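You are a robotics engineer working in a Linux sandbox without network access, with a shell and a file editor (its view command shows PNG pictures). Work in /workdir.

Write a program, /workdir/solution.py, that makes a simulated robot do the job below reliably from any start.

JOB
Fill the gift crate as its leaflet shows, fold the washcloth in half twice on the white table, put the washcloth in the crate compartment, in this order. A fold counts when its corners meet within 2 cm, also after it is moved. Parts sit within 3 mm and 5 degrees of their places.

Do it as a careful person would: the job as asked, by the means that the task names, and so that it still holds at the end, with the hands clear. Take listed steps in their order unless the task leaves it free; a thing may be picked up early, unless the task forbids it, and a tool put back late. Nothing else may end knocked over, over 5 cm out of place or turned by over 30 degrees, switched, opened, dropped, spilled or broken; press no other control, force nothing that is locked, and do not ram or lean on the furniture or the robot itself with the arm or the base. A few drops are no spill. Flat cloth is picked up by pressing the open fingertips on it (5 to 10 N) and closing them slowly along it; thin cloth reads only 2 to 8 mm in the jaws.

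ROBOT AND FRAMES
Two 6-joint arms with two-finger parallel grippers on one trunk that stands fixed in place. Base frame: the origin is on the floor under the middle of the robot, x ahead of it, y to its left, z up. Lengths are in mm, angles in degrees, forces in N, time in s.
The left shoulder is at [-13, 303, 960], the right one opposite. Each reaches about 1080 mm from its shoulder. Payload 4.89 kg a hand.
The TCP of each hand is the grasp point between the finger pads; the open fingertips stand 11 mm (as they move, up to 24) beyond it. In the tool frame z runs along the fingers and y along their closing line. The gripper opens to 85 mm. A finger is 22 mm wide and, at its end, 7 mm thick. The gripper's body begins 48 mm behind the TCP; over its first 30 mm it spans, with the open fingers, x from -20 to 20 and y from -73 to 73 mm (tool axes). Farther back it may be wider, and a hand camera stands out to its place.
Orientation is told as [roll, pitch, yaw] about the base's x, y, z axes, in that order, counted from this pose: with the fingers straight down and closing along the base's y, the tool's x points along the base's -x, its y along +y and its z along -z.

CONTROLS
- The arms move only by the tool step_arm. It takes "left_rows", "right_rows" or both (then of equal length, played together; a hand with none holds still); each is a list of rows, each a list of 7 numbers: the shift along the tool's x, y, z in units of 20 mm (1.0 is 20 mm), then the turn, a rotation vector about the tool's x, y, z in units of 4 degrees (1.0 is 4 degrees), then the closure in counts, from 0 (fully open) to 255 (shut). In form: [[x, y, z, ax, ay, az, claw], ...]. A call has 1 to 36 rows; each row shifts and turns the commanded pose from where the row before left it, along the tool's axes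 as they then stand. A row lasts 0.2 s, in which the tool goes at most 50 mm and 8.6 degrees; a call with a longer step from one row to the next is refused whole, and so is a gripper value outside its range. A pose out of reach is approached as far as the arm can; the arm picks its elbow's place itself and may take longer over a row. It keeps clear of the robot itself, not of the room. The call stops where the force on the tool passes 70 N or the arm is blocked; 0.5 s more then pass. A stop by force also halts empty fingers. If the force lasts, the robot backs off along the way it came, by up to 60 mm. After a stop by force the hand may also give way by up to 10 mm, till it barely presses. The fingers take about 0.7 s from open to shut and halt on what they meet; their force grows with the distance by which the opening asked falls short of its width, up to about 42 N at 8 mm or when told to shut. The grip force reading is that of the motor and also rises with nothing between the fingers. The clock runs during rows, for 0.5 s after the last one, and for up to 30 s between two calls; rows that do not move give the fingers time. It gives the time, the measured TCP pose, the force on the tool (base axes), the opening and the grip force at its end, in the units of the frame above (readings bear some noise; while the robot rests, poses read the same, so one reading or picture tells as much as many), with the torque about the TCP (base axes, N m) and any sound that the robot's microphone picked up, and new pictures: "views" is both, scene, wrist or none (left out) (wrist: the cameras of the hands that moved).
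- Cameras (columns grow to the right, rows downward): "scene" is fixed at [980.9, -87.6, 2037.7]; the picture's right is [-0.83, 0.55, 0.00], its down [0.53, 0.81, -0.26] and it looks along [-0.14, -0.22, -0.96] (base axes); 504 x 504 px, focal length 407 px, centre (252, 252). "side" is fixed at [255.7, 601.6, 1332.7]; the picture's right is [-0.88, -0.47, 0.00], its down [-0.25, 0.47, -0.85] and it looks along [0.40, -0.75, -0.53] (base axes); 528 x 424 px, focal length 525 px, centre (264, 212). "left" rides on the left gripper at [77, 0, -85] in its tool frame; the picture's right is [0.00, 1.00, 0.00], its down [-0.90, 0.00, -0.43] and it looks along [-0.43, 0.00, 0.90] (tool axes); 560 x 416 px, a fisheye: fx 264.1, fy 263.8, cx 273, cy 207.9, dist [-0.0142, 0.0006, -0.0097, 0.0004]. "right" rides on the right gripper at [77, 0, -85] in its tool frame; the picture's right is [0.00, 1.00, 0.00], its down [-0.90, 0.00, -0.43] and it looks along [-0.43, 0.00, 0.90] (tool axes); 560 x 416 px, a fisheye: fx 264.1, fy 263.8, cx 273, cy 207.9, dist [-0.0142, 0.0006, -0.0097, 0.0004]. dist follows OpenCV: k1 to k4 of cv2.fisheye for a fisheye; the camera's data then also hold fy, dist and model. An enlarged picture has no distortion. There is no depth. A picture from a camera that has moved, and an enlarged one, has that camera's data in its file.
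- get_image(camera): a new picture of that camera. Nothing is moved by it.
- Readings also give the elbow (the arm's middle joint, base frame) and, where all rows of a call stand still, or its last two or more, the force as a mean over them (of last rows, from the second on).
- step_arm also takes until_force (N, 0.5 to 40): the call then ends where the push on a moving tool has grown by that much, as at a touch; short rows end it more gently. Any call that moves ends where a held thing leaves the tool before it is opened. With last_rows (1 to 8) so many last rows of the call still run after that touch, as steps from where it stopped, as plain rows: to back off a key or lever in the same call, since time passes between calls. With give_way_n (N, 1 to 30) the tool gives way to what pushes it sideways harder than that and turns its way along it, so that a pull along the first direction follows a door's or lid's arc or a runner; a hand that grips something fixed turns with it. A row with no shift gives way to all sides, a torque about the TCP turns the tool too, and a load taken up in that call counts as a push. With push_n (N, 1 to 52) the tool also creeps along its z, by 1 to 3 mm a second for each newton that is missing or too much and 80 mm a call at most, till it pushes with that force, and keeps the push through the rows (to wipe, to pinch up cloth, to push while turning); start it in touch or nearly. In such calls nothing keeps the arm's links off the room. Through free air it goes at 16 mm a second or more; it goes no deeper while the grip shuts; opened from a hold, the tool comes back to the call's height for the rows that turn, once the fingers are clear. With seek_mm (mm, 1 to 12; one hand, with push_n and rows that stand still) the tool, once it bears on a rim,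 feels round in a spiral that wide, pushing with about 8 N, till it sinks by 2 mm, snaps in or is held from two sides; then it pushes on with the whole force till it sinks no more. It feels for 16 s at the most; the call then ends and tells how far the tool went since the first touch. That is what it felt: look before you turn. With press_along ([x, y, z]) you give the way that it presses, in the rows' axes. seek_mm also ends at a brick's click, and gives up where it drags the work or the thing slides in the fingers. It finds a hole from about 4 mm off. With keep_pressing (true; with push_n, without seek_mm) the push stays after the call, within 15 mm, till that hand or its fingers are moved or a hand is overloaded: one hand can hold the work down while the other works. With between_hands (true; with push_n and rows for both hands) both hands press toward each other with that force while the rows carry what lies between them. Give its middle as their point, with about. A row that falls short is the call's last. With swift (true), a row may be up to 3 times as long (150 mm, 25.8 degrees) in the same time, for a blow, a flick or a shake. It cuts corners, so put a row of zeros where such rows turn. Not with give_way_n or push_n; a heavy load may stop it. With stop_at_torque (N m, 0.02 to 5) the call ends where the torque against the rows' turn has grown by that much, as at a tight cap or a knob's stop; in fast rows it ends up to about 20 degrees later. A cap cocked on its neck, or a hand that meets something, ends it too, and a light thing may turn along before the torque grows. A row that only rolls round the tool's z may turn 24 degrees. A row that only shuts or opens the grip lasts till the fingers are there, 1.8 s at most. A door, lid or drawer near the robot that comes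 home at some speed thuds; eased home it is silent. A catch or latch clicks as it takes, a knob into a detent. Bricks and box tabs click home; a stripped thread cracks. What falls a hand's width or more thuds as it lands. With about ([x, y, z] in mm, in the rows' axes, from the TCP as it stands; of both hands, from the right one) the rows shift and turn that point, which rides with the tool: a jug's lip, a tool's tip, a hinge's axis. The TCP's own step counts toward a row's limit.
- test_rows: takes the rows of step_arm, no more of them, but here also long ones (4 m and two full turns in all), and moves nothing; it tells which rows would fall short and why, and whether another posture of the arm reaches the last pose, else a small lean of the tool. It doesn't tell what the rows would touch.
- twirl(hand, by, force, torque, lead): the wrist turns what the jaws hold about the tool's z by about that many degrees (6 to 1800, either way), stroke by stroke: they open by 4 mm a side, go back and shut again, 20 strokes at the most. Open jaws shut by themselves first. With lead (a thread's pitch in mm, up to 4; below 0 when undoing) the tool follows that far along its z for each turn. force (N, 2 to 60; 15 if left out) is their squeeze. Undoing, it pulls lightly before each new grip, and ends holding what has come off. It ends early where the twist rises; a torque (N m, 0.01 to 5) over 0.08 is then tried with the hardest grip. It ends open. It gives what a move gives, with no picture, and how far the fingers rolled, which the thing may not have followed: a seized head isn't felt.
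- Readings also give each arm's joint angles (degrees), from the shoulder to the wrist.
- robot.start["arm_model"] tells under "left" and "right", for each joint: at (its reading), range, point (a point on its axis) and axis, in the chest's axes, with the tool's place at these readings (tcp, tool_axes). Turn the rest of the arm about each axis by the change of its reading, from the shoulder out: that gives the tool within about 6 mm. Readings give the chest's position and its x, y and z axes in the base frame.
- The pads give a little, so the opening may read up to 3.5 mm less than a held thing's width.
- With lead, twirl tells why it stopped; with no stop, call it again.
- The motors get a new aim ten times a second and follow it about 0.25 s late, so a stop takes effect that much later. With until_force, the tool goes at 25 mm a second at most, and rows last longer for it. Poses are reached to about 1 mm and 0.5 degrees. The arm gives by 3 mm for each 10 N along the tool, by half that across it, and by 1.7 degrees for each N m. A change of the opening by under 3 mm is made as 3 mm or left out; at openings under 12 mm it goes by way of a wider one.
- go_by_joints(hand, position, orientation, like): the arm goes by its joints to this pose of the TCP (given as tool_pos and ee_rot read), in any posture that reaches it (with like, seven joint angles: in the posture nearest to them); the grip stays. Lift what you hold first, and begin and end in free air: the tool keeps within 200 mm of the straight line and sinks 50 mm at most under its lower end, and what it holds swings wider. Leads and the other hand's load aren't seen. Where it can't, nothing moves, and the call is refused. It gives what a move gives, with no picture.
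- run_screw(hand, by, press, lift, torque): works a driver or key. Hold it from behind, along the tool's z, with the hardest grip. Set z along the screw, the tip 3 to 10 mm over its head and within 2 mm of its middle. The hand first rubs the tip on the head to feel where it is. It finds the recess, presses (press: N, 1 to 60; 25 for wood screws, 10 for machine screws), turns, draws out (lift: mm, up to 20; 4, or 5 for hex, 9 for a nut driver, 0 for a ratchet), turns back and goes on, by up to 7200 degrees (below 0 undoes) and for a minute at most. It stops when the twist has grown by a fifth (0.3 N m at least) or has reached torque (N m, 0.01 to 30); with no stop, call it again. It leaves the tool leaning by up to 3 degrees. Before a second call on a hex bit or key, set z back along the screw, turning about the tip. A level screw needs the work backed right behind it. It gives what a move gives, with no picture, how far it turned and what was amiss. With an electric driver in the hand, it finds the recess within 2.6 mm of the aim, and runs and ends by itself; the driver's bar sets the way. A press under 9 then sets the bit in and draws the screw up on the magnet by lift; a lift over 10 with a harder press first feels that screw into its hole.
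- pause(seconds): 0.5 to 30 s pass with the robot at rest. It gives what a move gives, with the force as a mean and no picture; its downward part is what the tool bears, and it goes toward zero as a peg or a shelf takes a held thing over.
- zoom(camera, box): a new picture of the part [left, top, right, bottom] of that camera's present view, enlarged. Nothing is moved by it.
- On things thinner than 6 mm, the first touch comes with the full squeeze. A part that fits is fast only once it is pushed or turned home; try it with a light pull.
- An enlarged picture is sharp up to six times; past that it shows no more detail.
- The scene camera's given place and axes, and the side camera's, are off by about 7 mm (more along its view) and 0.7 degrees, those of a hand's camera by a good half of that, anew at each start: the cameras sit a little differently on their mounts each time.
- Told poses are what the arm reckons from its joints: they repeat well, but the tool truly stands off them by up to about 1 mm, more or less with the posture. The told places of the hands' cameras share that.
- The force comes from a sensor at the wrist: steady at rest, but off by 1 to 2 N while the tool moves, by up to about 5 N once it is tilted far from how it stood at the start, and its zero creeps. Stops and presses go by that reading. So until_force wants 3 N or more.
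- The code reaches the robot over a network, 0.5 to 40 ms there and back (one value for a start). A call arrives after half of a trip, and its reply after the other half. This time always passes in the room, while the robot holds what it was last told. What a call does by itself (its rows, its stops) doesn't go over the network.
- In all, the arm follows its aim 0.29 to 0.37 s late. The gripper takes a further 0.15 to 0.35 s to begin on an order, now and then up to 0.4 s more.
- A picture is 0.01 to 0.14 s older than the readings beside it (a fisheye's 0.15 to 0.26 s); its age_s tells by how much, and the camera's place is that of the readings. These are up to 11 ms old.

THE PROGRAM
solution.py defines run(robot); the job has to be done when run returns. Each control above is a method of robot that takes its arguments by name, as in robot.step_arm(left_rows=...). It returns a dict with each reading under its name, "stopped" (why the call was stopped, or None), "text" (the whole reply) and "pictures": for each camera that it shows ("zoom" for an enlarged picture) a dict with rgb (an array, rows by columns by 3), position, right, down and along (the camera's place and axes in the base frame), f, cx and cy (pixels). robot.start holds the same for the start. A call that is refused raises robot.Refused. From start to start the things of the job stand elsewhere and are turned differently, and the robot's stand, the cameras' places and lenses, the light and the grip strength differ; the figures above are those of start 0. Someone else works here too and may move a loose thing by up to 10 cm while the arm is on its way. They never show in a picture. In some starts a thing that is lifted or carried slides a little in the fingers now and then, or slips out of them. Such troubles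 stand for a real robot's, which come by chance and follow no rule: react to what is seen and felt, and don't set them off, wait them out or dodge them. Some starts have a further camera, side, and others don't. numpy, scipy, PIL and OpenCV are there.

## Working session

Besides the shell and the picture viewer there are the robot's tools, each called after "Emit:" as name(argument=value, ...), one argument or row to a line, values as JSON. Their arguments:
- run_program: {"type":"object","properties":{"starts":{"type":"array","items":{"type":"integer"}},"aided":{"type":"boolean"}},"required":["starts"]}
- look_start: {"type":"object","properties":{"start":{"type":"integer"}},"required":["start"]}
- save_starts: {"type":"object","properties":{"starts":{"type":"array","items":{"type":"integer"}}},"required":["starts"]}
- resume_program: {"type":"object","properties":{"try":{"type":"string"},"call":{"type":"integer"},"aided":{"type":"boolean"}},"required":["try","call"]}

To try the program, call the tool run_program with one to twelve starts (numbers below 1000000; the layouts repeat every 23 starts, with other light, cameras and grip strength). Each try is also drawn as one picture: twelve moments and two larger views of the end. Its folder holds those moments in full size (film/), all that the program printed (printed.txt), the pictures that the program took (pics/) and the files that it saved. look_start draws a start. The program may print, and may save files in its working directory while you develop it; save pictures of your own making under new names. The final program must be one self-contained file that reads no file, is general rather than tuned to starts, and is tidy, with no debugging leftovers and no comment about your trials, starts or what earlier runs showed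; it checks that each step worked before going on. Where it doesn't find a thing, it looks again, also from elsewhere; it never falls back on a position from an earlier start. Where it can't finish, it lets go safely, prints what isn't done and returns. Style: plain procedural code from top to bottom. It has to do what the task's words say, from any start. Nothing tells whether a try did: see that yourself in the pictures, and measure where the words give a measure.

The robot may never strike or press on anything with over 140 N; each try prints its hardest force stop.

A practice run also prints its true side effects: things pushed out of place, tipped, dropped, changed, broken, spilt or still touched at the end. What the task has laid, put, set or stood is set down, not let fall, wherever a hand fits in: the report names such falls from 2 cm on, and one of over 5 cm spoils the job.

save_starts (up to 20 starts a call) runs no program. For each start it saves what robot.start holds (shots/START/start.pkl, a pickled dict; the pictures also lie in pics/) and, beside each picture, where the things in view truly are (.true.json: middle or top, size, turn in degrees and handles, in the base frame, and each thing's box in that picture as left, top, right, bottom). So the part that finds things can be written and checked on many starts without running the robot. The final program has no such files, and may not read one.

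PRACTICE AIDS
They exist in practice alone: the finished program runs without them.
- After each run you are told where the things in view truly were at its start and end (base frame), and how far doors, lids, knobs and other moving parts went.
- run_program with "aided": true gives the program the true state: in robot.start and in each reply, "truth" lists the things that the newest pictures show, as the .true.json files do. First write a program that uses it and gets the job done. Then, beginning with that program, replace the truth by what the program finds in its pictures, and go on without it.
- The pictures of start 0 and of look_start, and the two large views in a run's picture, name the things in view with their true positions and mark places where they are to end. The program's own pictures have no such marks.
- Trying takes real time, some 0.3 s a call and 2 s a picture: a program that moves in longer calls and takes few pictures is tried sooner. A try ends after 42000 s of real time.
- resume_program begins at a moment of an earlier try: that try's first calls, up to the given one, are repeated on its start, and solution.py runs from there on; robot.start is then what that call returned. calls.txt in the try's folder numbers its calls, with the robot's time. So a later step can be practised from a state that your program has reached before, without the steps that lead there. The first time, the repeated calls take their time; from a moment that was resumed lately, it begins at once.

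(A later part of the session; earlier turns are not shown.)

```bash
cd /workdir; for k in 151 154 155 159 162 163 149 152 153 156 158 164; do echo "== $k"; grep -E 'CLOTH|oblong|FORCED|STIR|LAID|pinched' runs/032_start$k/log.txt | cut -c1-170; done | head -330
```

```text
== 151
679.1 oblong [201.5 224.9] 0.64
679.1 CLOTH SHAPE [230, 440, 3] [[8, -112, 0], [-219, 0, 2], [-30, 93, 1]] max2d 254 3d 254 open 0.41 top 60.0
692.0 pinched right [651.8 117.2   3.1] tilt 0.0 yaw 37 4.4 
698.2 CLOTH pulled [234, 438, 3] [[-68, -170, 0], [-277, -42, 12], [-87, 127, 1]] max2d 299 3d 299 open 0.62 top 53.0
711.3 pinched left [760.1 222.5   2.9] tilt 0.0 yaw -158 4.4 
722.7 CLOTH drawn [35, 509, 5] [[0, -277, 0], [224, -285, 21], [225, -7, 19]] max2d 363 3d 364 open 0.87 top 39.0
725.0 CLOTH top of arc [35, 232, 5] [[114, -7, 96], [113, 268, 95], [0, 277, 0]] max2d 306 3d 321 open 0.57 top 116.0
742.8 oblong [141.6 287. ] 0.93
742.8 CLOTH SHAPE [30, 234, 3] [[3, -1, 6], [4, 252, 7], [4, 275, 1]] max2d 276 3d 276 open 0.53 top 25.0
759.1 pinched left [712.1 150.5   5.4] tilt 0.0 yaw -1 10.0 
763.2 CLOTH arc2 [29, 241, 3] [[3, -1, 6], [2, 83, 113], [13, 109, 100]] max2d 110 3d 149 open 0.28 top 116.0
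782.9 oblong [151. 142.] 0.91
782.9 CLOTH SHAPE [28, 240, 3] [[0, -7, 6], [-3, 5, 12], [3, 2, 21]] max2d 13 3d 21 open 0.26 top 34.0
782.9 FORCED arc2
804.6 pinched left [764.2 -37.4  14.4] tilt -0.10000015230859388 yaw -0 8.9 
815.1 CLOTH unfolded [48, 265, 3] [[2, -6, 6], [70, 101, 15], [68, 124, 46]] max2d 147 3d 152 open 0.38 top 56.0
829.4 pinched left [675.1  57.5   6.5] tilt -0.20000274156582495 yaw 0 4.4 
838.8 CLOTH unfolded [85, 269, 5] [[147, 13, 6], [89, 90, 3], [35, 144, 5]] max2d 172 3d 172 open 0.61 top 49.0
845.1 oblong [242.  235.5] 0.79
845.1 CLOTH SHAPE [85, 269, 5] [[147, 13, 6], [89, 90, 3], [35, 144, 5]] max2d 172 3d 172 open 0.61 top 49.0
861.1 pinched right [720.9 -33.4   3.2] tilt 0.0 yaw 90 4.8 
867.3 CLOTH pulled [96, 194, 16] [[115, 38, -5], [41, 101, -6], [-15, 134, -3]] max2d 162 3d 162 open 0.57 top 49.0
879.4 pinched left [678.4  44.1   8. ] tilt 0.0 yaw -74 8.1 
903.8 oblong [312.9 237.6] 0.66
903.8 CLOTH SHAPE [283, 243, 41] [[-227, -107, -38], [-301, 22, -120], [-221, 126, -38]] max2d 302 3d 325 open 0.68 top 41.0
927.2 oblong [312.3 237.8] 0.66
927.2 CLOTH SHAPE [283, 243, 41] [[-227, -107, -38], [-301, 22, -120], [-221, 126, -38]] max2d 302 3d 325 open 0.68 top 41.0
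927.2 STIR [ 777.2 -108.7  761.3   35.     0.     0. ]
947.4 pinched right [ 777.2 -107.7    6.9] tilt 0.20000274156582898 yaw 35 1.5 
959.5 oblong [285.6 154.9] 0.72
959.5 CLOTH SHAPE [297, 405, 3] [[-129, -69, 16], [-209, -167, 0], [-231, 17, 0]] max2d 268 3d 268 open 0.45 top 31.0
974.1 pinched right [654.4   2.4   4.4] tilt 0.0 yaw 44 11.8 
980.9 CLOTH pulled [195, 386, 3] [[-96, -114, 15], [-153, -225, 0], [-217, -59, -6]] max2d 273 3d 273 open 0.42 top 50.0
996.8 oblong [284.  165.1] 0.67
996.8 CLOTH SHAPE [114, 486, 3] [[88, -109, 15], [201, -159, 0], [17, -230, 0]] max2d 257 3d 257 open 0.44 top 36.0
1011.0 pinched right [768.6 -48.3   3. ] tilt 0.0 yaw 86 4.8 
1017.5 CLOTH pulled [80, 422, 3] [[106, -87, 16], [221, -105, 0], [70, -207, 10]] max2d 246 3d 246 open 0.41 top 49.0
1028.6 pinched left [712.6  83.8   2.8] tilt 0.0 yaw -110 5.2 
1041.2 CLOTH drawn [262, 484, 24] [[-196, -35, -21], [-224, -229, -19], [1, -242, 1]] max2d 321 3d 322 open 0.64 top 40.0
1043.5 CLOTH top of arc [37, 254, 5] [[112, -12, 94], [111, 227, 95], [28, 194, -2]] max2d 254 3d 271 open 0.4 top 115.0
1043.5 LAID FLAT False False
1058.9 oblong [287.4 239.9] 0.77
1058.9 CLOTH SHAPE [40, 271, 5] [[275, -31, 2], [292, 188, 28], [48, 180, -2]] max2d 348 3d 349 open 0.73 top 39.0
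1058.9 STIR [800.9 107.  762.9  12.4   0.   10. ]
1074.5 pinched right [804.4 109.1   6.9] tilt 10.000059694068186 yaw 12 9.6 
1086.9 oblong [266.1 215.9] 0.78
1086.9 CLOTH SHAPE [-12, 379, 4] [[266, 22, 3], [186, 135, -1], [60, 82, 7]] max2d 267 3d 267 open 0.62 top 50.0
1103.1 pinched right [851.8  99.3   4.7] tilt -15.0 yaw 190 4.8 
1120.3 oblong [225.2 265.6] 0.75
1120.3 CLOTH SHAPE [-15, 406, -66] [[53, -167, 69], [143, -57, 69], [55, 48, 69]] max2d 216 3d 216 open 0.6 top 33.0
== 154
358.0 oblong [206.9 232.3] 0.63
358.0 CLOTH SHAPE [239, 415, 16] [[5, -115, -13], [-224, 10, -12], [-32, 105, -12]] max2d 262 3d 262 open 0.43 top 53.0
371.5 pinched right [659.3 156.6   2.8] tilt 0.0 yaw 39 4.0 
378.5 CLOTH pulled [241, 414, 16] [[-71, -169, -13], [-272, -30, -3], [-75, 126, -12]] max2d 296 3d 296 open 0.6 top 53.0
393.8 pinched left [781.2 254.6   4. ] tilt 0.0 yaw -162 4.4 
405.4 CLOTH drawn [36, 504, 6] [[1, -277, -2], [225, -278, 20], [227, -7, 17]] max2d 359 3d 359 open 0.86 top 39.0
407.9 CLOTH top of arc [37, 227, 4] [[111, -2, 96], [110, 269, 95], [-1, 277, 2]] max2d 301 3d 315 open 0.55 top 116.0
426.9 oblong [141. 291.] 0.93
426.9 CLOTH SHAPE [34, 228, 3] [[4, -2, 5], [-3, 245, 5], [1, 276, 3]] max2d 279 3d 279 open 0.53 top 25.0
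441.7 pinched left [715.4 200.5   6.9] tilt 0.0 yaw -0 6.4 
456.5 oblong [140.9 287. ] 0.93
456.5 CLOTH SHAPE [33, 230, 3] [[4, -3, 5], [-1, 257, 5], [9, 272, 5]] max2d 275 3d 275 open 0.51 top 25.0
478.3 pinched left [715.7 197.2   5.6] tilt 0.0 yaw -1 8.0 
482.4 CLOTH arc2 [32, 234, 3] [[4, -3, 5], [2, 73, 117], [13, 102, 99]] max2d 106 3d 143 open 0.27 top 121.0
499.2 oblong [146.9 146.9] 0.93
499.2 CLOTH SHAPE [32, 233, 3] [[-2, -4, 6], [2, -8, 14], [13, -3, 22]] max2d 15 3d 26 open 0.28 top 33.0
499.2 FORCED arc2
520.8 pinched left [768.4   3.8  13.3] tilt 2.4848083448933725e-17 yaw 0 4.4 
529.8 CLOTH unfolded [66, 255, 3] [[0, -5, 6], [115, 89, 10], [-2, 154, 7]] max2d 159 3d 159 open 0.43 top 40.0
543.5 pinched left [680.9 100.9   8.1] tilt -0.20000274156582504 yaw 1 7.6 
553.4 CLOTH unfolded [228, 330, 4] [[0, -40, -1], [142, 58, 4], [-64, 30, 29]] max2d 209 3d 210 open 0.34 top 68.0
559.8 oblong [207.8 177.7] 0.68
559.8 CLOTH SHAPE [228, 330, 4] [[0, -40, -1], [142, 57, 4], [-64, 30, 29]] max2d 209 3d 210 open 0.34 top 69.0
579.2 pinched right [958.7  35.3  10.9] tilt -35.0 yaw 181 8.0 
586.0 CLOTH pulled [101, 217, 5] [[4, -45, 2], [171, -19, 0], [65, 179, -2]] max2d 233 3d 233 open 0.38 top 63.0
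598.3 pinched left [802.3 111.2   4.3] tilt 0.0 yaw -103 4.0 
610.7 CLOTH drawn [189, 262, 7] [[14, 59, 22], [-82, 74, -4], [72, 240, 18]] max2d 251 3d 252 open 0.35 top 49.0
613.0 CLOTH top of arc [107, 260, 35] [[-6, 29, 35], [41, 245, 64], [-2, 69, -32]] max2d 249 3d 257 open 0.23 top 124.0
613.0 LAID FLAT False True
628.5 oblong [172.8 293.6] 0.60
628.5 CLOTH SHAPE [180, 257, 7] [[19, 51, 4], [83, 249, 2], [-40, 61, -4]] max2d 263 3d 263 open 0.36 top 47.0
644.4 pinched right [776.8  70.4   2.9] tilt 0.0 yaw 95 4.4 
650.6 CLOTH pulled [174, 224, 7] [[-7, 54, 3], [8, 260, 2], [-46, 61, 9]] max2d 260 3d 260 open 0.32 top 48.0
664.1 pinched left [813.1 195.1   1.5] tilt 0.0 yaw -116 6.4 
675.3 CLOTH drawn [92, 351, 3] [[-64, -75, 2], [163, 134, 27], [168, -99, 24]] max2d 310 3d 311 open 0.58 top 47.0
677.6 CLOTH top of arc [28, 275, 7] [[121, -23, 94], [119, 208, 99], [64, 75, -4]] max2d 240 3d 260 open 0.37 top 126.0
677.6 LAID FLAT False False
694.0 oblong [309.7 225.6] 0.76
694.0 CLOTH SHAPE [32, 281, 6] [[274, -33, 4], [323, 164, 10], [66, 73, -3]] max2d 363 3d 363 open 0.71 top 38.0
694.0 STIR [794.1 159.7 763.4  16.6   0.   15. ]
710.5 pinched right [800.6 161.6   8.9] tilt 15.100021948411273 yaw 17 8.8 
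723.3 oblong [273.2 214. ] 0.77
723.3 CLOTH SHAPE [-3, 376, 6] [[194, -10, 3], [221, 134, 11], [62, 83, -3]] max2d 259 3d 259 open 0.59 top 39.0
739.4 pinched right [630.4 129.7   3. ] tilt 0.0 yaw 101 4.0 
745.0 CLOTH pulled [35, 263, 14] [[213, 114, -4], [150, 290, -7], [26, 99, -11]] max2d 327 3d 328 open 0.67 top 42.0
765.5 oblong [193.5 332.4] 0.57
765.5 CLOTH SHAPE [278, 268, 17] [[-9, 108, -7], [-96, 290, -10], [-177, 89, -14]] max2d 306 3d 306 open 0.51 top 29.0
779.5 pinched right [703.1 160.7   3.2] tilt 0.0 yaw 43 4.8 
785.7 CLOTH pulled [267, 302, 20] [[-43, 95, -10], [-190, 187, -14], [-199, 33, -17]] max2d 267 3d 268 open 0.47 top 52.0
799.1 pinched left [666.5 216.7   7.2] tilt 0.0 yaw -94 6.4 
810.3 CLOTH drawn [52, 246, 3] [[77, 265, 0], [202, 192, 6], [241, -54, 23]] max2d 360 3d 360 open 0.69 top 44.0
812.6 CLOTH top of arc [52, 246, 3] [[75, -30, 51], [95, 193, 76], [77, 265, 0]] max2d 296 3d 300 open 0.4 top 121.0
812.6 LAID FLAT False False
829.4 oblong [244.5 278.1] 0.86
829.4 CLOTH SHAPE [60, 243, 3] [[208, -49, 9], [182, 217, 6], [68, 267, 0]] max2d 346 3d 346 open 0.77 top 21.0
829.4 STIR [735.4 113.1 761.3  69.9   0.    0. ]
846.5 pinched right [737.  113.9   3.3] tilt -6.3611093629270335e-15 yaw 70 4.4 
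860.1 oblong [248.1 253.5] 0.71
860.1 CLOTH SHAPE [-38, 420, -15] [[169, -113, 28], [179, 125, 24], [70, 63, 18]] max2d 239 3d 239 open 0.6 top 36.0
876.4 pinched right [767.1  56.6   5.5] tilt 0.0 yaw 173 3.6 
881.9 CLOTH pulled [-42, 387, -18] [[190, -115, 59], [203, 119, 27], [80, 88, 21]] max2d 236 3d 238 open 0.61 top 41.0
895.7 pinched left [687.2 251.4  10. ] tilt 0.0 yaw -128 4.0 
907.0 CLOTH drawn [150, 403, 9] [[97, -173, 37], [-62, -74, -6], [70, 161, 4]] max2d 336 3d 338 open 0.5 top 46.0
909.5 CLOTH top of arc [87, 329, 3] [[57, -96, 120], [41, 204, 12], [57, 75, 5]] max2d 301 3d 320 open 0.28 top 123.0
909.5 LAID FLAT False True
== 155
414.1 oblong [203.7 222.9] 0.66
414.1 CLOTH SHAPE [283, 493, 6] [[14, -110, -3], [-216, -4, -2], [-29, 95, -2]] max2d 253 3d 253 open 0.4 top 53.0
427.4 pinched right [760.9 161.    3.9] tilt 10.0 yaw 38 4.4 
433.1 CLOTH pulled [287, 488, 11] [[-64, -171, -8], [-272, -42, 4], [-70, 117, -7]] max2d 289 3d 289 open 0.6 top 57.0
446.0 pinched left [877.6 259.6   3.2] tilt 0.0 yaw -163 4.4 
457.8 CLOTH drawn [36, 497, 4] [[12, -277, 1], [224, -274, 23], [226, 4, 22]] max2d 355 3d 356 open 0.87 top 40.0
460.1 CLOTH top of arc [49, 220, 5] [[99, 4, 96], [99, 280, 96], [-12, 276, -1]] max2d 297 3d 312 open 0.56 top 116.0
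478.1 oblong [139.4 294.9] 0.92
478.1 CLOTH SHAPE [45, 221, 3] [[12, -6, 6], [-5, 255, 7], [-8, 275, 0]] max2d 282 3d 282 open 0.53 top 22.0
493.2 pinched left [769.6 136.5   5.7] tilt 0.0 yaw 1 8.0 
497.6 CLOTH arc2 [44, 228, 3] [[10, -6, 6], [0, 81, 115], [9, 112, 93]] max2d 118 3d 147 open 0.27 top 121.0
515.6 oblong [145.3 142.2] 0.97
515.6 CLOTH SHAPE [43, 228, 3] [[3, -9, 5], [1, -2, 13], [5, -2, 22]] max2d 10 3d 23 open 0.26 top 32.0
515.6 FORCED arc2
537.0 pinched left [829.8 -52.8  13.8] tilt 5.400032704373237 yaw 2 4.4 
546.0 CLOTH unfolded [64, 242, 3] [[4, -8, 6], [120, 92, 14], [22, 146, 23]] max2d 156 3d 157 open 0.43 top 33.0
565.5 pinched left [741.1  36.9   8.8] tilt 0.20000030461533191 yaw 3 6.7 
575.6 CLOTH unfolded [81, 251, 4] [[114, 75, 4], [245, 116, -1], [38, 140, 5]] max2d 271 3d 271 open 0.6 top 51.0
582.1 oblong [286.3 222. ] 0.74
582.1 CLOTH SHAPE [81, 251, 4] [[114, 75, 4], [245, 116, -1], [38, 140, 5]] max2d 271 3d 271 open 0.6 top 51.0
603.1 oblong [280.4 221.7] 0.75
603.1 CLOTH SHAPE [81, 251, 4] [[114, 75, 4], [245, 116, -1], [38, 140, 5]] max2d 271 3d 271 open 0.6 top 51.0
624.1 oblong [283.4 222.3] 0.74
624.1 CLOTH SHAPE [81, 251, 4] [[114, 75, 4], [245, 116, -1], [38, 140, 5]] max2d 271 3d 271 open 0.6 top 51.0
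624.1 STIR [922.4 -29.6 763.8  45.6   0.   20. ]
641.6 pinched right [928.9 -23.4   9.1] tilt 20.10011265410921 yaw 45 7.6 
653.7 oblong [214.3 242.1] 0.60
653.7 CLOTH SHAPE [129, 311, 3] [[31, 180, 9], [196, 101, 7], [28, 69, 5]] max2d 221 3d 222 open 0.38 top 40.0
667.4 pinched right [817.1   1.9   5.5] tilt 0.0 yaw 87 4.4 
673.1 CLOTH pulled [136, 259, 14] [[18, 224, -11], [192, 153, -10], [6, 107, -4]] max2d 246 3d 246 open 0.38 top 50.0
682.8 pinched left [787.8  75.5  10.2] tilt 0.0 yaw -76 8.4 
693.2 CLOTH drawn [267, 281, 9] [[-139, 113, -6], [-220, 132, -6], [-9, 142, 32]] max2d 258 3d 258 open 0.43 top 45.0
695.5 CLOTH top of arc [127, 394, 3] [[27, -113, 79], [22, 30, 113], [-80, 19, 0]] max2d 171 3d 189 open 0.28 top 120.0
695.5 LAID FLAT False False
713.1 oblong [293.6 176.3] 0.68
713.1 CLOTH SHAPE [137, 394, 3] [[104, -97, 1], [201, 11, 0], [-75, 18, 0]] max2d 277 3d 277 open 0.46 top 46.0
728.6 pinched right [779.3   8.8   5.5] tilt 0.0 yaw 102 10.7 
734.8 CLOTH pulled [104, 280, 6] [[143, -20, -1], [175, 131, -3], [-45, -27, -3]] max2d 272 3d 272 open 0.43 top 45.0
748.2 pinched left [917.6 108.6   5.2] tilt -15.0 yaw -136 8.4 
759.3 CLOTH drawn [220, 285, 8] [[-65, 166, -2], [57, 212, 3], [-69, 8, -5]] max2d 241 3d 241 open 0.38 top 46.0
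761.8 CLOTH top of arc [99, 294, 3] [[45, -8, 48], [62, 201, 79], [57, 157, 2]] max2d 211 3d 225 open 0.25 top 126.0
761.8 LAID FLAT False False
777.2 oblong [173.6 303.2] 0.66
777.2 CLOTH SHAPE [128, 290, 3] [[75, -19, 5], [162, 198, 0], [33, 160, 4]] max2d 257 3d 257 open 0.44 top 42.0
777.2 STIR [857.5  36.7 763.4  64.6   0.   15. ]
797.5 pinched right [861.8  41.5   8. ] tilt 14.800193972559693 yaw 64 4.8 
811.5 oblong [236.8 298.1] 0.63
811.5 CLOTH SHAPE [12, 486, 3] [[141, -167, 1], [216, -6, 0], [140, -25, 0]] max2d 219 3d 219 open 0.58 top 29.0
820.2 oblong [235.9 298. ] 0.63
820.2 CLOTH SHAPE [12, 486, 3] [[141, -167, 1], [216, -6, 0], [140, -25, 0]] max2d 219 3d 219 open 0.58 top 29.0
== 159
387.0 oblong [192.8 225. ] 0.69
387.0 CLOTH SHAPE [237, 468, 3] [[-17, -103, 0], [-204, 67, 1], [-9, 109, 0]] max2d 253 3d 253 open 0.4 top 55.0
401.7 pinched right [728.9 266.3   7. ] tilt 20.0 yaw 22 4.0 
407.4 CLOTH pulled [237, 456, 3] [[-96, -114, 0], [-274, 48, 14], [-34, 147, 0]] max2d 279 3d 279 open 0.61 top 54.0
421.4 pinched left [860.8 325.8   3.1] tilt 0.0 yaw -156 4.0 
433.1 CLOTH drawn [37, 490, 6] [[17, -276, -1], [223, -266, 22], [225, 16, 17]] max2d 360 3d 361 open 0.85 top 40.0
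435.4 CLOTH top of arc [54, 213, 5] [[93, 10, 97], [94, 291, 94], [-18, 276, 1]] max2d 307 3d 321 open 0.54 top 116.0
453.8 oblong [140.2 296.2] 0.93
453.8 CLOTH SHAPE [50, 214, 3] [[9, -7, 7], [-7, 257, 7], [-14, 275, 2]] max2d 285 3d 285 open 0.52 top 24.0
469.2 pinched left [773.2 195.2   6.5] tilt 0.0 yaw 2 9.2 
473.4 CLOTH arc2 [48, 223, 3] [[10, -7, 7], [-5, 66, 103], [7, 107, 92]] max2d 115 3d 143 open 0.28 top 115.0
491.7 oblong [149.3 144.3] 0.94
491.7 CLOTH SHAPE [48, 221, 3] [[5, -13, 6], [-2, 3, 12], [2, -3, 22]] max2d 18 3d 22 open 0.27 top 33.0
491.7 FORCED arc2
518.0 pinched left [838.    0.   12.6] tilt 5.000030307476872 yaw 2 6.0 
527.3 CLOTH unfolded [70, 236, 3] [[9, -13, 6], [101, 93, 17], [70, 137, 17]] max2d 162 3d 163 open 0.41 top 49.0
541.7 pinched left [745.8  94.2  10.5] tilt 0.20000030461533183 yaw 2 10.0 
551.7 CLOTH unfolded [221, 303, 3] [[0, -16, 5], [166, 69, 5], [-33, 133, 0]] max2d 210 3d 210 open 0.36 top 48.0
559.2 oblong [227.5 187.2] 0.66
559.2 CLOTH SHAPE [221, 303, 3] [[0, -16, 5], [166, 69, 5], [-33, 133, 0]] max2d 210 3d 210 open 0.36 top 48.0
574.7 pinched right [916.3  41.    9.7] tilt 30.0 yaw 75 4.5 
581.3 CLOTH pulled [210, 238, 4] [[45, -33, 21], [144, 102, -1], [-19, 213, -1]] max2d 256 3d 257 open 0.42 top 53.0
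593.7 pinched left [885.5 184.6   4.4] tilt 0.0 yaw -63 4.5 
604.6 CLOTH drawn [82, 357, 10] [[172, -133, 21], [0, 12, -7], [180, 147, 12]] max2d 281 3d 281 open 0.44 top 43.0
606.8 CLOTH top of arc [73, 360, 10] [[73, -138, 97], [75, 144, 87], [0, 9, -7]] max2d 283 3d 283 open 0.27 top 119.0
606.8 LAID FLAT False True
622.0 oblong [224.2 307. ] 0.59
622.0 CLOTH SHAPE [84, 354, 9] [[205, -132, 14], [205, 162, 9], [0, 10, -6]] max2d 295 3d 295 open 0.5 top 34.0
641.0 pinched right [946.9 -26.4   8.2] tilt -25.0 yaw 178 4.5 
663.5 pinched left [954.4 231.2   4.6] tilt -10.0 yaw -158 8.8 
676.0 CLOTH drawn [97, 369, 10] [[169, -137, -1], [167, 144, 13], [-25, -13, -7]] max2d 282 3d 282 open 0.4 top 46.0
678.2 CLOTH top of arc [55, 337, 3] [[93, -107, 80], [92, 175, 93], [23, 17, 7]] max2d 283 3d 283 open 0.3 top 117.0
678.2 LAID FLAT False False
693.6 oblong [282.6 268.3] 0.52
693.6 CLOTH SHAPE [71, 353, 3] [[224, -152, 12], [195, 186, 1], [24, 13, 7]] max2d 340 3d 340 open 0.51 top 28.0
693.6 STIR [900.1  82.8 764.   51.3   0.   25. ]
709.5 pinched right [906.7  91.3  10.5] tilt 25.30003371689616 yaw 51 8.5 
720.3 oblong [155.6 252.7] 0.65
720.3 CLOTH SHAPE [113, 382, 3] [[104, -43, 0], [229, 122, 4], [65, 0, 5]] max2d 260 3d 260 open 0.35 top 40.0
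734.4 pinched right [794.7 176.4   9.7] tilt 15.0 yaw 54 4.8 
746.6 oblong [144.5 280.6] 0.64
746.6 CLOTH SHAPE [77, 216, 3] [[93, -25, 0], [142, 226, 0], [61, 22, 4]] max2d 267 3d 267 open 0.36 top 42.0
759.1 pinched right [735.8 -10.7   6.2] tilt 0.0 yaw 56 8.8 
778.3 pinched left [873.4 168.7   3.1] tilt 0.0 yaw -170 6.0 
790.9 CLOTH drawn [65, 354, 3] [[140, -159, 41], [189, 157, 30], [142, -98, 9]] max2d 321 3d 321 open 0.52 top 44.0
793.1 CLOTH top of arc [160, 185, 3] [[-30, 79, 25], [-13, 325, 109], [-97, 168, 0]] max2d 326 3d 344 open 0.3 top 117.0
793.1 LAID FLAT False True
808.7 oblong [246.1 332.8] 0.62
808.7 CLOTH SHAPE [183, 197, 31] [[3, 63, -19], [103, 317, -18], [-118, 158, -28]] max2d 334 3d 335 open 0.62 top 40.0
808.7 STIR [840.8   9.2 762.2 -40.8   0.    5. ]
826.2 pinched right [842.6   9.    5.8] tilt 4.9 yaw -41 3.5 
840.5 oblong [272.  259.3] 0.66
840.5 CLOTH SHAPE [-28, 379, -80] [[163, -10, 83], [278, 141, 91], [16, 222, 82]] max2d 312 3d 325 open 0.61 top 30.0
864.3 pinched right [788.1 120.    6.6] tilt -5.0 yaw 193 0.0 
877.7 pinched right [796.9  97.9   4.3] tilt -5.0 yaw 188 4.5 
894.3 oblong [276.7 275.9] 0.74
894.3 CLOTH SHAPE [-18, 379, -147] [[62, -180, 150], [246, 23, 150], [35, 206, 150]] max2d 388 3d 388 open 0.76 top 10.0
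908.1 pinched right [694.2 303.6   9.9] tilt 40.0 yaw -9 4.0 
== 162
434.4 oblong [193.9 224.4] 0.63
434.4 CLOTH SHAPE [233, 496, 5] [[-4, -109, -2], [-203, 42, -2], [-7, 101, -1]] max2d 251 3d 251 open 0.39 top 50.0
447.5 pinched right [673.   63.7   2.9] tilt 0.0 yaw 28 4.1 
453.1 CLOTH pulled [238, 493, 3] [[-65, -114, 0], [-274, 10, 10], [-51, 134, 1]] max2d 274 3d 274 open 0.56 top 53.0
469.0 pinched left [796.  138.2   2.5] tilt 0.0 yaw -169 4.1 
480.9 CLOTH drawn [35, 549, 5] [[1, -276, 1], [225, -282, 20], [226, -3, 19]] max2d 361 3d 362 open 0.86 top 38.0
483.4 CLOTH top of arc [36, 273, 6] [[113, -6, 95], [113, 271, 94], [-1, 276, -1]] max2d 305 3d 319 open 0.55 top 115.0
501.4 oblong [139.5 289. ] 0.94
501.4 CLOTH SHAPE [32, 274, 3] [[3, -2, 6], [1, 251, 6], [3, 274, 1]] max2d 277 3d 277 open 0.52 top 25.0
513.4 pinched right [716.8  43.    6.6] tilt 0.0 yaw -1 7.1 
517.5 CLOTH arc2 [32, 274, 3] [[3, -2, 5], [12, 80, 118], [22, 85, 112]] max2d 90 3d 144 open 0.28 top 121.0
530.3 oblong [144.1 145.4] 0.93
530.3 CLOTH SHAPE [32, 272, 3] [[1, -5, 6], [2, -2, 18], [16, 7, 19]] max2d 20 3d 26 open 0.27 top 33.0
530.3 FORCED arc2
548.1 pinched right [ 765.8 -148.6   13.4] tilt -0.10000015230859378 yaw 3 4.8 
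557.2 CLOTH unfolded [64, 296, 3] [[1, -4, 6], [120, 96, 9], [-11, 169, 6]] max2d 174 3d 174 open 0.42 top 49.0
572.3 pinched right [677.4 -56.1   6.1] tilt -0.10000380783084029 yaw 3 7.7 
582.9 CLOTH unfolded [197, 448, 12] [[-5, -61, -9], [97, -58, -9], [-27, 52, -9]] max2d 167 3d 167 open 0.3 top 69.0
585.9 oblong [163.9 212.6] 0.69
585.9 CLOTH SHAPE [197, 448, 12] [[-5, -61, -9], [97, -58, -9], [-27, 52, -9]] max2d 167 3d 167 open 0.3 top 69.0
604.4 pinched right [ 865.1 -122.3   13.4] tilt 0.0 yaw 145 7.1 
610.0 CLOTH pulled [168, 366, 3] [[5, -70, 49], [131, 4, 1], [18, 114, 0]] max2d 186 3d 193 open 0.37 top 62.0
625.0 pinched left [831.1   8.    6.4] tilt 0.0 yaw -66 0.0 
644.0 pinched left [806.4  -3.5   3.9] tilt 0.0 yaw -58 4.4 
656.1 CLOTH drawn [142, 324, 3] [[108, 13, 56], [-47, 55, 0], [120, 222, 20]] max2d 253 3d 254 open 0.41 top 59.0
658.4 CLOTH top of arc [126, 342, 4] [[17, 6, 119], [22, 204, 93], [-45, 33, 1]] max2d 206 3d 226 open 0.23 top 123.0
658.4 LAID FLAT False False
676.5 oblong [244.1 256.8] 0.60
676.5 CLOTH SHAPE [144, 342, 7] [[214, -13, 9], [134, 206, 9], [-41, 32, -2]] max2d 261 3d 261 open 0.49 top 39.0
689.0 pinched right [747.7 -88.5   3.3] tilt 0.0 yaw 57 6.0 
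710.1 oblong [248.6 249.5] 0.62
710.1 CLOTH SHAPE [96, 253, 3] [[187, 103, 13], [32, 251, 14], [-60, 23, 6]] max2d 260 3d 260 open 0.5 top 37.0
710.1 STIR [ 809.4 -123.6  761.3  -86.9    0.     0. ]
728.5 pinched right [ 809.8 -123.1    6.6] tilt -0.0 yaw -87 9.2 
741.3 oblong [146.7 197.6] 0.70
741.3 CLOTH SHAPE [133, 460, 9] [[103, 83, -6], [61, 77, -6], [-15, -33, 4]] max2d 167 3d 167 open 0.27 top 61.0
756.4 pinched right [757.  -24.9   3.6] tilt 0.0 yaw 90 4.8 
762.0 CLOTH pulled [125, 373, 36] [[97, 157, -27], [21, 106, -33], [-9, -22, -8]] max2d 210 3d 211 open 0.32 top 49.0
777.5 pinched left [734.   56.2  10.3] tilt 0.0 yaw -71 6.5 
788.0 CLOTH drawn [243, 368, 3] [[-150, 4, 43], [-32, 163, 17], [9, -70, 31]] max2d 237 3d 237 open 0.37 top 46.0
790.2 CLOTH top of arc [74, 373, 31] [[70, -75, 81], [105, -7, 21], [30, 141, 13]] max2d 221 3d 231 open 0.24 top 115.0
790.2 LAID FLAT False False
805.8 oblong [238.  224.8] 0.64
805.8 CLOTH SHAPE [76, 382, 32] [[184, -92, 2], [173, -17, -29], [108, 149, -23]] max2d 254 3d 255 open 0.46 top 37.0
820.8 pinched right [724.8 -71.8   3.7] tilt 0.0 yaw 48 3.2 
826.8 CLOTH pulled [30, 299, 40] [[203, -28, -6], [173, 41, -37], [80, 192, -31]] max2d 253 3d 255 open 0.45 top 56.0
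837.6 pinched left [754.8  21.6   4.4] tilt 0.0 yaw -61 4.4 
849.0 CLOTH drawn [244, 264, 50] [[-146, 89, -47], [-160, 139, -46], [18, 283, -28]] max2d 284 3d 285 open 0.4 top 51.0
851.5 CLOTH top of arc [97, 353, 3] [[46, -91, 127], [51, 193, 96], [-26, 52, 3]] max2d 285 3d 287 open 0.24 top 131.0
851.5 LAID FLAT False True
867.4 oblong [203.8 319.1] 0.53
867.4 CLOTH SHAPE [111, 350, 3] [[160, -112, 16], [161, 194, 38], [-24, 50, 1]] max2d 307 3d 308 open 0.46 top 41.0
867.4 STIR [828.1 -67.2 761.3 -62.9   0.    0. ]
884.9 pinched right [828.  -67.6   7.2] tilt -0.0 yaw -63 8.8 
896.5 oblong [166.2 203.8] 0.69
896.5 CLOTH SHAPE [43, 471, 3] [[119, -38, 1], [146, 101, 21], [-5, 36, 16]] max2d 178 3d 179 open 0.3 top 59.0
911.8 pinched right [782.1 -11.8   5.9] tilt 0.0 yaw 154 7.1 
917.8 CLOTH pulled [32, 454, 4] [[169, -76, 11], [183, 41, 19], [8, 35, 9]] max2d 196 3d 196 open 0.3 top 55.0
931.5 pinched left [669.9   3.8   5.6] tilt 0.0 yaw -1 4.1 
943.8 CLOTH drawn [260, 550, 27] [[3, -276, -5], [-227, -51, -22], [-142, -315, -24]] max2d 346 3d 347 open 0.76 top 40.0
946.1 CLOTH top of arc [116, 234, 3] [[32, 38, 94], [32, 313, 99], [-85, 263, 3]] max2d 315 3d 331 open 0.49 top 116.0
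946.1 LAID FLAT False True
962.0 oblong [274.5 288.8] 0.82
962.0 CLOTH SHAPE [116, 233, 3] [[182, 39, 28], [192, 311, 4], [-81, 265, 2]] max2d 366 3d 366 open 0.88 top 31.0
977.8 pinched right [ 750.4 -212.7    3.2] tilt 0.0 yaw 112 4.4 
992.3 pinched left [677.3  18.4   2.7] tilt 0.0 yaw -77 4.4 
1002.6 CLOTH drawn [260, 269, 25] [[-223, 0, -22], [-227, 275, -22], [1, 277, 0]] max2d 357 3d 358 open 0.88 top 39.0
1004.9 CLOTH top of arc [37, 269, 3] [[111, 0, 97], [112, 275, 97], [-4, 276, 0]] max2d 298 3d 314 open 0.57 top 116.0
== 163
423.3 oblong [177.9 228.8] 0.64
423.3 CLOTH SHAPE [298, 457, 10] [[-11, -91, -7], [-202, 50, -7], [-20, 112, -6]] max2d 238 3d 238 open 0.35 top 56.0
437.1 pinched right [738.8 232.2   6. ] tilt 15.0 yaw 47 4.4 
442.5 CLOTH pulled [297, 449, 22] [[-93, -133, -19], [-271, 19, -4], [-53, 146, -18]] max2d 282 3d 282 open 0.56 top 59.0
455.1 pinched left [851.2 305.2   3.3] tilt -5.0 yaw -164 4.4 
466.8 CLOTH drawn [32, 496, 6] [[10, -278, -1], [226, -270, 18], [229, 8, 17]] max2d 361 3d 361 open 0.86 top 40.0
469.1 CLOTH top of arc [41, 218, 5] [[107, 7, 98], [108, 285, 93], [-9, 278, 1]] max2d 305 3d 319 open 0.55 top 117.0
469.1 LAID FLAT True False
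484.3 oblong [262.2 292.3] 0.87
484.3 CLOTH SHAPE [41, 218, 5] [[220, 4, 18], [208, 280, 9], [-8, 278, 1]] max2d 356 3d 357 open 0.9 top 28.0
498.5 pinched right [679.9 -37.6   3.3] tilt 0.0 yaw 93 5.3 
509.9 pinched left [670.1 203.4   3. ] tilt 0.0 yaw -90 4.4 
520.9 CLOTH drawn [260, 223, 28] [[-228, 1, -25], [-225, 279, -25], [-5, 274, 9]] max2d 359 3d 360 open 0.86 top 40.0
523.2 CLOTH top of arc [32, 225, 3] [[116, 0, 99], [116, 273, 110], [3, 278, 0]] max2d 300 3d 317 open 0.56 top 117.0
542.0 oblong [138.8 288.8] 0.95
542.0 CLOTH SHAPE [27, 226, 3] [[4, -5, 8], [31, 262, 9], [10, 277, 0]] max2d 283 3d 283 open 0.53 top 25.0
559.0 pinched left [717.5 189.8   4.9] tilt 0.0 yaw -2 9.5 
563.3 CLOTH arc2 [26, 232, 3] [[4, -5, 7], [16, 73, 107], [26, 117, 86]] max2d 125 3d 148 open 0.28 top 119.0
580.2 oblong [154.2 142. ] 0.95
580.2 CLOTH SHAPE [25, 231, 3] [[3, -6, 4], [13, -1, 12], [4, -2, 21]] max2d 13 3d 21 open 0.27 top 39.0
580.2 FORCED arc2
601.6 pinched left [774.5  -2.5  12.6] tilt 0.10000060923669539 yaw -1 7.1 
611.1 CLOTH unfolded [44, 253, 3] [[3, -8, 6], [94, 89, 10], [69, 133, 49]] max2d 156 3d 162 open 0.4 top 57.0
625.1 pinched left [680.1  93.    8.5] tilt -0.0 yaw -1 6.5 
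635.1 CLOTH unfolded [129, 236, 4] [[139, 44, 23], [230, 183, -1], [78, 149, 6]] max2d 294 3d 294 open 0.61 top 44.0
644.7 oblong [250.  236.4] 0.79
644.7 CLOTH SHAPE [129, 236, 4] [[139, 44, 23], [230, 183, -1], [78, 149, 6]] max2d 294 3d 294 open 0.61 top 44.0
658.8 pinched right [766.2 -17.6   3.1] tilt 0.0 yaw 100 5.3 
670.8 oblong [284.8 267.8] 0.78
670.8 CLOTH SHAPE [25, 253, 4] [[150, -7, 37], [331, 167, -1], [138, 104, 6]] max2d 371 3d 371 open 0.73 top 48.0
683.3 pinched right [669.   -9.7   3. ] tilt 0.0 yaw 70 4.8 
694.5 oblong [276.8 271.8] 0.74
694.5 CLOTH SHAPE [15, 256, 3] [[164, 77, 5], [342, 175, 0], [141, 98, 7]] max2d 385 3d 385 open 0.77 top 26.0
```

```bash
cd /workdir; for k in 149 152 153 156 158 164; do echo "== $k"; grep -E 'CLOTH (SHAPE|unfolded|END)|FORCED|STIR|LAID|pinched' runs/032_start$k/log.txt | sed -E 's/ tilt [-0-9.e]+//; s/ open .*//' | cut -c1-130 | awk 'NR>3' | head -36; done
```

```text
== 149
390.8 LAID FLAT True False
407.3 CLOTH SHAPE [34, 232, 6] [[266, -7, -3], [279, 266, 4], [3, 276, -1]] max2d 387 3d 387
420.8 pinched right [ 674.1 -110.1    3. ] yaw 91 5.1 
432.6 pinched left [674.4 133.    3.2] yaw -91 4.8 
462.9 CLOTH SHAPE [25, 228, 4] [[5, -7, 6], [13, 257, 7], [7, 275, -1]] max2d 282 3d 282
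477.3 pinched left [711.1 106.1   5.1] yaw -2 9.2 
499.8 CLOTH SHAPE [25, 231, 3] [[0, -7, 6], [0, -3, 14], [3, -3, 21]] max2d 7 3d 21
499.8 FORCED arc2
520.2 pinched left [763.9 -86.5  13.5] yaw -0 3.7 
529.0 CLOTH unfolded [49, 253, 3] [[4, -8, 5], [54, 82, 11], [45, 125, 40]] max2d 140 3d 144
548.4 pinched left [677.5   7.7  11.8] yaw 0 7.1 
558.1 CLOTH unfolded [86, 267, 6] [[123, 110, 2], [288, 120, -3], [84, 102, 3]] max2d 313 3d 313
565.4 CLOTH SHAPE [86, 267, 6] [[122, 111, 2], [288, 120, -3], [84, 102, 3]] max2d 313 3d 313
586.6 CLOTH SHAPE [86, 267, 6] [[122, 111, 2], [288, 120, -3], [84, 102, 3]] max2d 313 3d 313
606.7 CLOTH SHAPE [86, 267, 6] [[122, 111, 2], [288, 120, -3], [84, 102, 3]] max2d 313 3d 313
606.7 STIR [844.6  79.3 763.4  -3.1   0.   15. ]
622.6 pinched right [851.7  80.3   8.3] yaw -3 8.8 
634.7 CLOTH SHAPE [-10, 361, 2] [[112, 124, 6], [236, 173, 1], [54, 123, 7]] max2d 293 3d 293
648.7 pinched right [822.5 222.   12.2] yaw -100 8.5 
666.1 CLOTH SHAPE [-8, 127, -140] [[24, 74, 152], [155, 75, 143], [-13, 94, 99]] max2d 173 3d 224
680.0 pinched right [ 623.8 -260.7    0.4] yaw 88 7.1 
706.9 CLOTH SHAPE [258, 184, 11] [[41, 188, -7], [-232, 136, -8], [-267, 18, -8]] max2d 352 3d 352
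706.9 STIR [790.8 -35.1 761.3 -13.8   0.    0. ]
723.0 pinched right [791.7 -34.7   8.6] yaw -14 6.1 
733.0 CLOTH SHAPE [319, 395, 7] [[-147, 29, -4], [-250, 3, -4], [-245, -85, -4]] max2d 260 3d 260
752.8 pinched right [921.1  47.6   7.7] yaw 183 5.1 
== 152
410.3 CLOTH SHAPE [31, 228, 3] [[3, -1, 6], [0, 252, 6], [1, 276, 3]] max2d 277 3d 277
422.6 pinched right [763.4  95.2   5.6] yaw 0 6.5 
439.4 CLOTH SHAPE [30, 226, 3] [[1, -5, 6], [2, 9, 14], [15, 12, 19]] max2d 23 3d 27
439.4 FORCED arc2
456.9 pinched right [ 814.7 -102.1   11.5] yaw 0 2.9 
466.5 CLOTH unfolded [39, 240, 3] [[0, -6, 6], [4, 106, 29], [41, 158, 6]] max2d 170 3d 170
481.9 pinched right [726.6  -3.3   9.8] yaw -0 6.8 
491.1 CLOTH unfolded [42, 288, 4] [[86, 74, 5], [215, 61, 29], [128, 246, -1]] max2d 278 3d 278
493.6 CLOTH SHAPE [42, 288, 4] [[86, 74, 5], [215, 61, 29], [128, 246, -1]] max2d 278 3d 278
507.7 pinched right [733.9 -74.9   2.8] yaw 67 4.3 
521.8 pinched left [846.3 139.1   3. ] yaw -119 4.8 
553.1 CLOTH SHAPE [27, 224, 3] [[2, 0, 6], [9, 261, 6], [4, 277, 1]] max2d 277 3d 277
565.2 pinched right [762.9  90.6   6. ] yaw -1 9.2 
582.8 CLOTH SHAPE [21, 233, 3] [[1, -1, 6], [0, 2, 15], [2, 7, 20]] max2d 8 3d 21
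637.8 CLOTH END [188, 8, 9] [[5, -6, 3], [5, -4, 16], [1, 2, 19]] max2d 9 3d 19
== 153
620.6 CLOTH SHAPE [34, 226, 3] [[3, -3, 6], [0, 255, 6], [1, 277, 0]] max2d 280 3d 280
636.5 pinched left [766.6 141.9   6.6] yaw -1 9.7 
657.9 CLOTH SHAPE [32, 234, 3] [[0, -7, 6], [-2, 0, 13], [4, -3, 24]] max2d 7 3d 25
657.9 FORCED arc2
677.8 pinched left [817.3 -50.   14.7] yaw -1 4.3 
687.0 CLOTH unfolded [47, 240, 3] [[2, -5, 6], [112, 97, 18], [5, 166, 12]] max2d 171 3d 171
706.3 pinched left [732.6  45.5   8.4] yaw -1 7.6 
715.2 CLOTH unfolded [66, 249, 4] [[100, 97, 4], [217, 107, -1], [40, 271, -1]] max2d 274 3d 274
723.5 CLOTH SHAPE [66, 249, 4] [[100, 97, 4], [217, 107, -1], [40, 271, -1]] max2d 274 3d 274
739.2 pinched right [754.7 -57.    3.3] yaw 88 4.3 
753.0 pinched left [792.  181.1   3.1] yaw -103 4.3 
784.3 CLOTH SHAPE [29, 220, 3] [[3, 2, 6], [8, 264, 7], [0, 278, 1]] max2d 278 3d 278
799.5 pinched left [761.1 138.3   5.1] yaw -1 8.4 
822.0 CLOTH SHAPE [25, 228, 3] [[2, 1, 6], [2, 2, 15], [2, 5, 21]] max2d 5 3d 22
878.2 CLOTH END [191, 9, 9] [[4, -3, 5], [6, -4, 15], [2, 1, 20]] max2d 7 3d 20
== 156
473.4 CLOTH SHAPE [34, 231, 3] [[4, -1, 6], [-1, 251, 7], [0, 275, 2]] max2d 276 3d 276
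488.4 pinched left [716.2 210.9   6.3] yaw 0 7.2 
509.5 CLOTH SHAPE [35, 229, 3] [[1, -5, 6], [-1, 10, 21], [14, 14, 21]] max2d 24 3d 29
509.5 FORCED arc2
534.3 pinched left [768.3  18.8  13.1] yaw 3 6.4 
544.3 CLOTH unfolded [48, 243, 3] [[2, -5, 6], [138, 112, 22], [-21, 276, 0]] max2d 283 3d 283
560.0 pinched left [678.6 113.2   6.7] yaw 3 4.4 
570.1 CLOTH unfolded [52, 267, 4] [[117, 81, 4], [275, 154, -1], [29, 272, -1]] max2d 316 3d 316
576.5 CLOTH SHAPE [52, 267, 4] [[117, 81, 4], [275, 154, -1], [29, 272, -1]] max2d 316 3d 316
592.0 pinched right [690.   24.1   2.8] yaw 87 4.8 
604.2 pinched left [715.6 264.2   3.9] yaw -103 4.8 
635.1 CLOTH SHAPE [26, 227, 3] [[1, 2, 6], [9, 259, 6], [7, 276, 4]] max2d 276 3d 276
650.2 pinched left [713.6 206.2   5.9] yaw -2 9.6 
670.8 CLOTH SHAPE [24, 235, 3] [[0, 2, 6], [4, 0, 14], [1, 4, 19]] max2d 5 3d 20
724.9 CLOTH END [186, 11, 9] [[8, -4, 5], [11, -6, 12], [0, 5, 17]] max2d 16 3d 18
== 158
387.6 CLOTH SHAPE [34, 224, 3] [[6, -4, 5], [-2, 251, 6], [0, 276, 2]] max2d 280 3d 280
403.0 pinched left [766.  150.2   5.6] yaw 0 7.6 
424.5 CLOTH SHAPE [34, 225, 3] [[2, -7, 6], [0, 5, 19], [16, 8, 19]] max2d 21 3d 26
424.5 FORCED arc2
445.4 pinched left [822.2 -41.5  15.6] yaw 3 8.4 
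455.6 CLOTH unfolded [62, 267, 3] [[3, -7, 6], [8, 122, 16], [-4, 148, 24]] max2d 155 3d 156
470.8 pinched left [731.9  52.8   8.8] yaw 3 6.1 
481.4 CLOTH unfolded [248, 384, 2] [[-15, -81, 3], [31, 6, 41], [-119, 18, 1]] max2d 150 3d 156
488.3 CLOTH SHAPE [248, 384, 2] [[-15, -81, 3], [31, 6, 41], [-119, 18, 1]] max2d 150 3d 156
505.0 pinched right [970.7  -2.2  14.3] yaw 172 3.4 
524.2 pinched left [873.1  84.4   3.2] yaw -121 4.6 
538.9 LAID FLAT False True
554.5 CLOTH SHAPE [79, 341, 9] [[163, -41, 31], [205, 171, 8], [128, 37, -6]] max2d 268 3d 268
568.9 pinched right [776.7  28.3   4.4] yaw 44 4.6 
586.9 pinched left [953.7 178.    2.9] yaw -152 4.6 
600.6 LAID FLAT True False
616.4 CLOTH SHAPE [32, 216, 3] [[277, 4, 3], [269, 279, 0], [2, 277, 5]] max2d 388 3d 388
632.3 pinched right [722.3 -78.6   3.7] yaw 93 4.6 
645.3 pinched left [720.2 161.9   3.2] yaw -92 4.6 
676.5 CLOTH SHAPE [33, 217, 3] [[11, 1, 7], [-8, 254, 9], [-3, 277, 0]] max2d 277 3d 277
693.5 pinched left [759.8 146.7   7.1] yaw 2 8.0 
714.3 CLOTH SHAPE [30, 228, 3] [[2, 2, 6], [1, 7, 11], [9, 6, 22]] max2d 11 3d 25
780.3 CLOTH END [170, 9, 9] [[3, -3, 5], [-1, 7, 10], [2, 8, 20]] max2d 11 3d 22
== 164
390.1 CLOTH SHAPE [37, 238, 3] [[6, -6, 7], [17, 254, 6], [12, 274, 1]] max2d 281 3d 281
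405.7 pinched left [728.  197.2   6.1] yaw -3 10.1 
426.1 CLOTH SHAPE [35, 244, 3] [[2, -8, 4], [-1, 1, 17], [3, -2, 22]] max2d 11 3d 22
426.1 FORCED arc2
446.8 pinched left [771.8   3.4  13.6] yaw -3 5.9 
456.4 CLOTH unfolded [56, 252, 3] [[4, -7, 6], [58, 104, 19], [68, 131, 18]] max2d 153 3d 153
470.4 pinched left [689.  102.   10.6] yaw -3 6.7 
480.1 CLOTH unfolded [94, 263, 4] [[139, 3, 5], [253, 116, 3], [57, 134, 5]] max2d 279 3d 279
487.2 CLOTH SHAPE [94, 263, 4] [[139, 3, 5], [253, 116, 3], [57, 134, 5]] max2d 279 3d 279
505.2 pinched right [902.8 -10.4   8.4] yaw 181 6.4 
521.3 pinched left [655.7   8.7   3.7] yaw -43 4.8 
535.5 LAID FLAT False False
554.9 CLOTH SHAPE [70, 274, 3] [[273, 47, 1], [234, 201, 6], [-38, 169, 1]] max2d 335 3d 335
568.5 pinched right [715.5 -30.1   5.8] yaw 106 5.9 
584.2 pinched left [645.5  68.4   3.5] yaw -60 5.3 
596.9 LAID FLAT True False
613.9 CLOTH SHAPE [53, 195, 5] [[183, 83, 3], [256, 288, 3], [-19, 270, -2]] max2d 386 3d 386
627.7 pinched right [690.1 -61.3   3.3] yaw 97 5.3 
640.5 pinched left [671.7 174.9   3.5] yaw -90 4.8 
671.4 CLOTH SHAPE [30, 226, 3] [[12, -1, 6], [7, 256, 6], [5, 276, 0]] max2d 278 3d 278
687.5 pinched left [714.6 187.5   5.5] yaw -1 8.7 
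708.1 CLOTH SHAPE [30, 232, 3] [[6, -3, 5], [3, -3, 16], [5, -3, 21]] max2d 7 3d 22
761.3 CLOTH END [186, 27, 9] [[3, -5, 5], [3, -7, 15], [1, -2, 20]] max2d 8 3d 20
```

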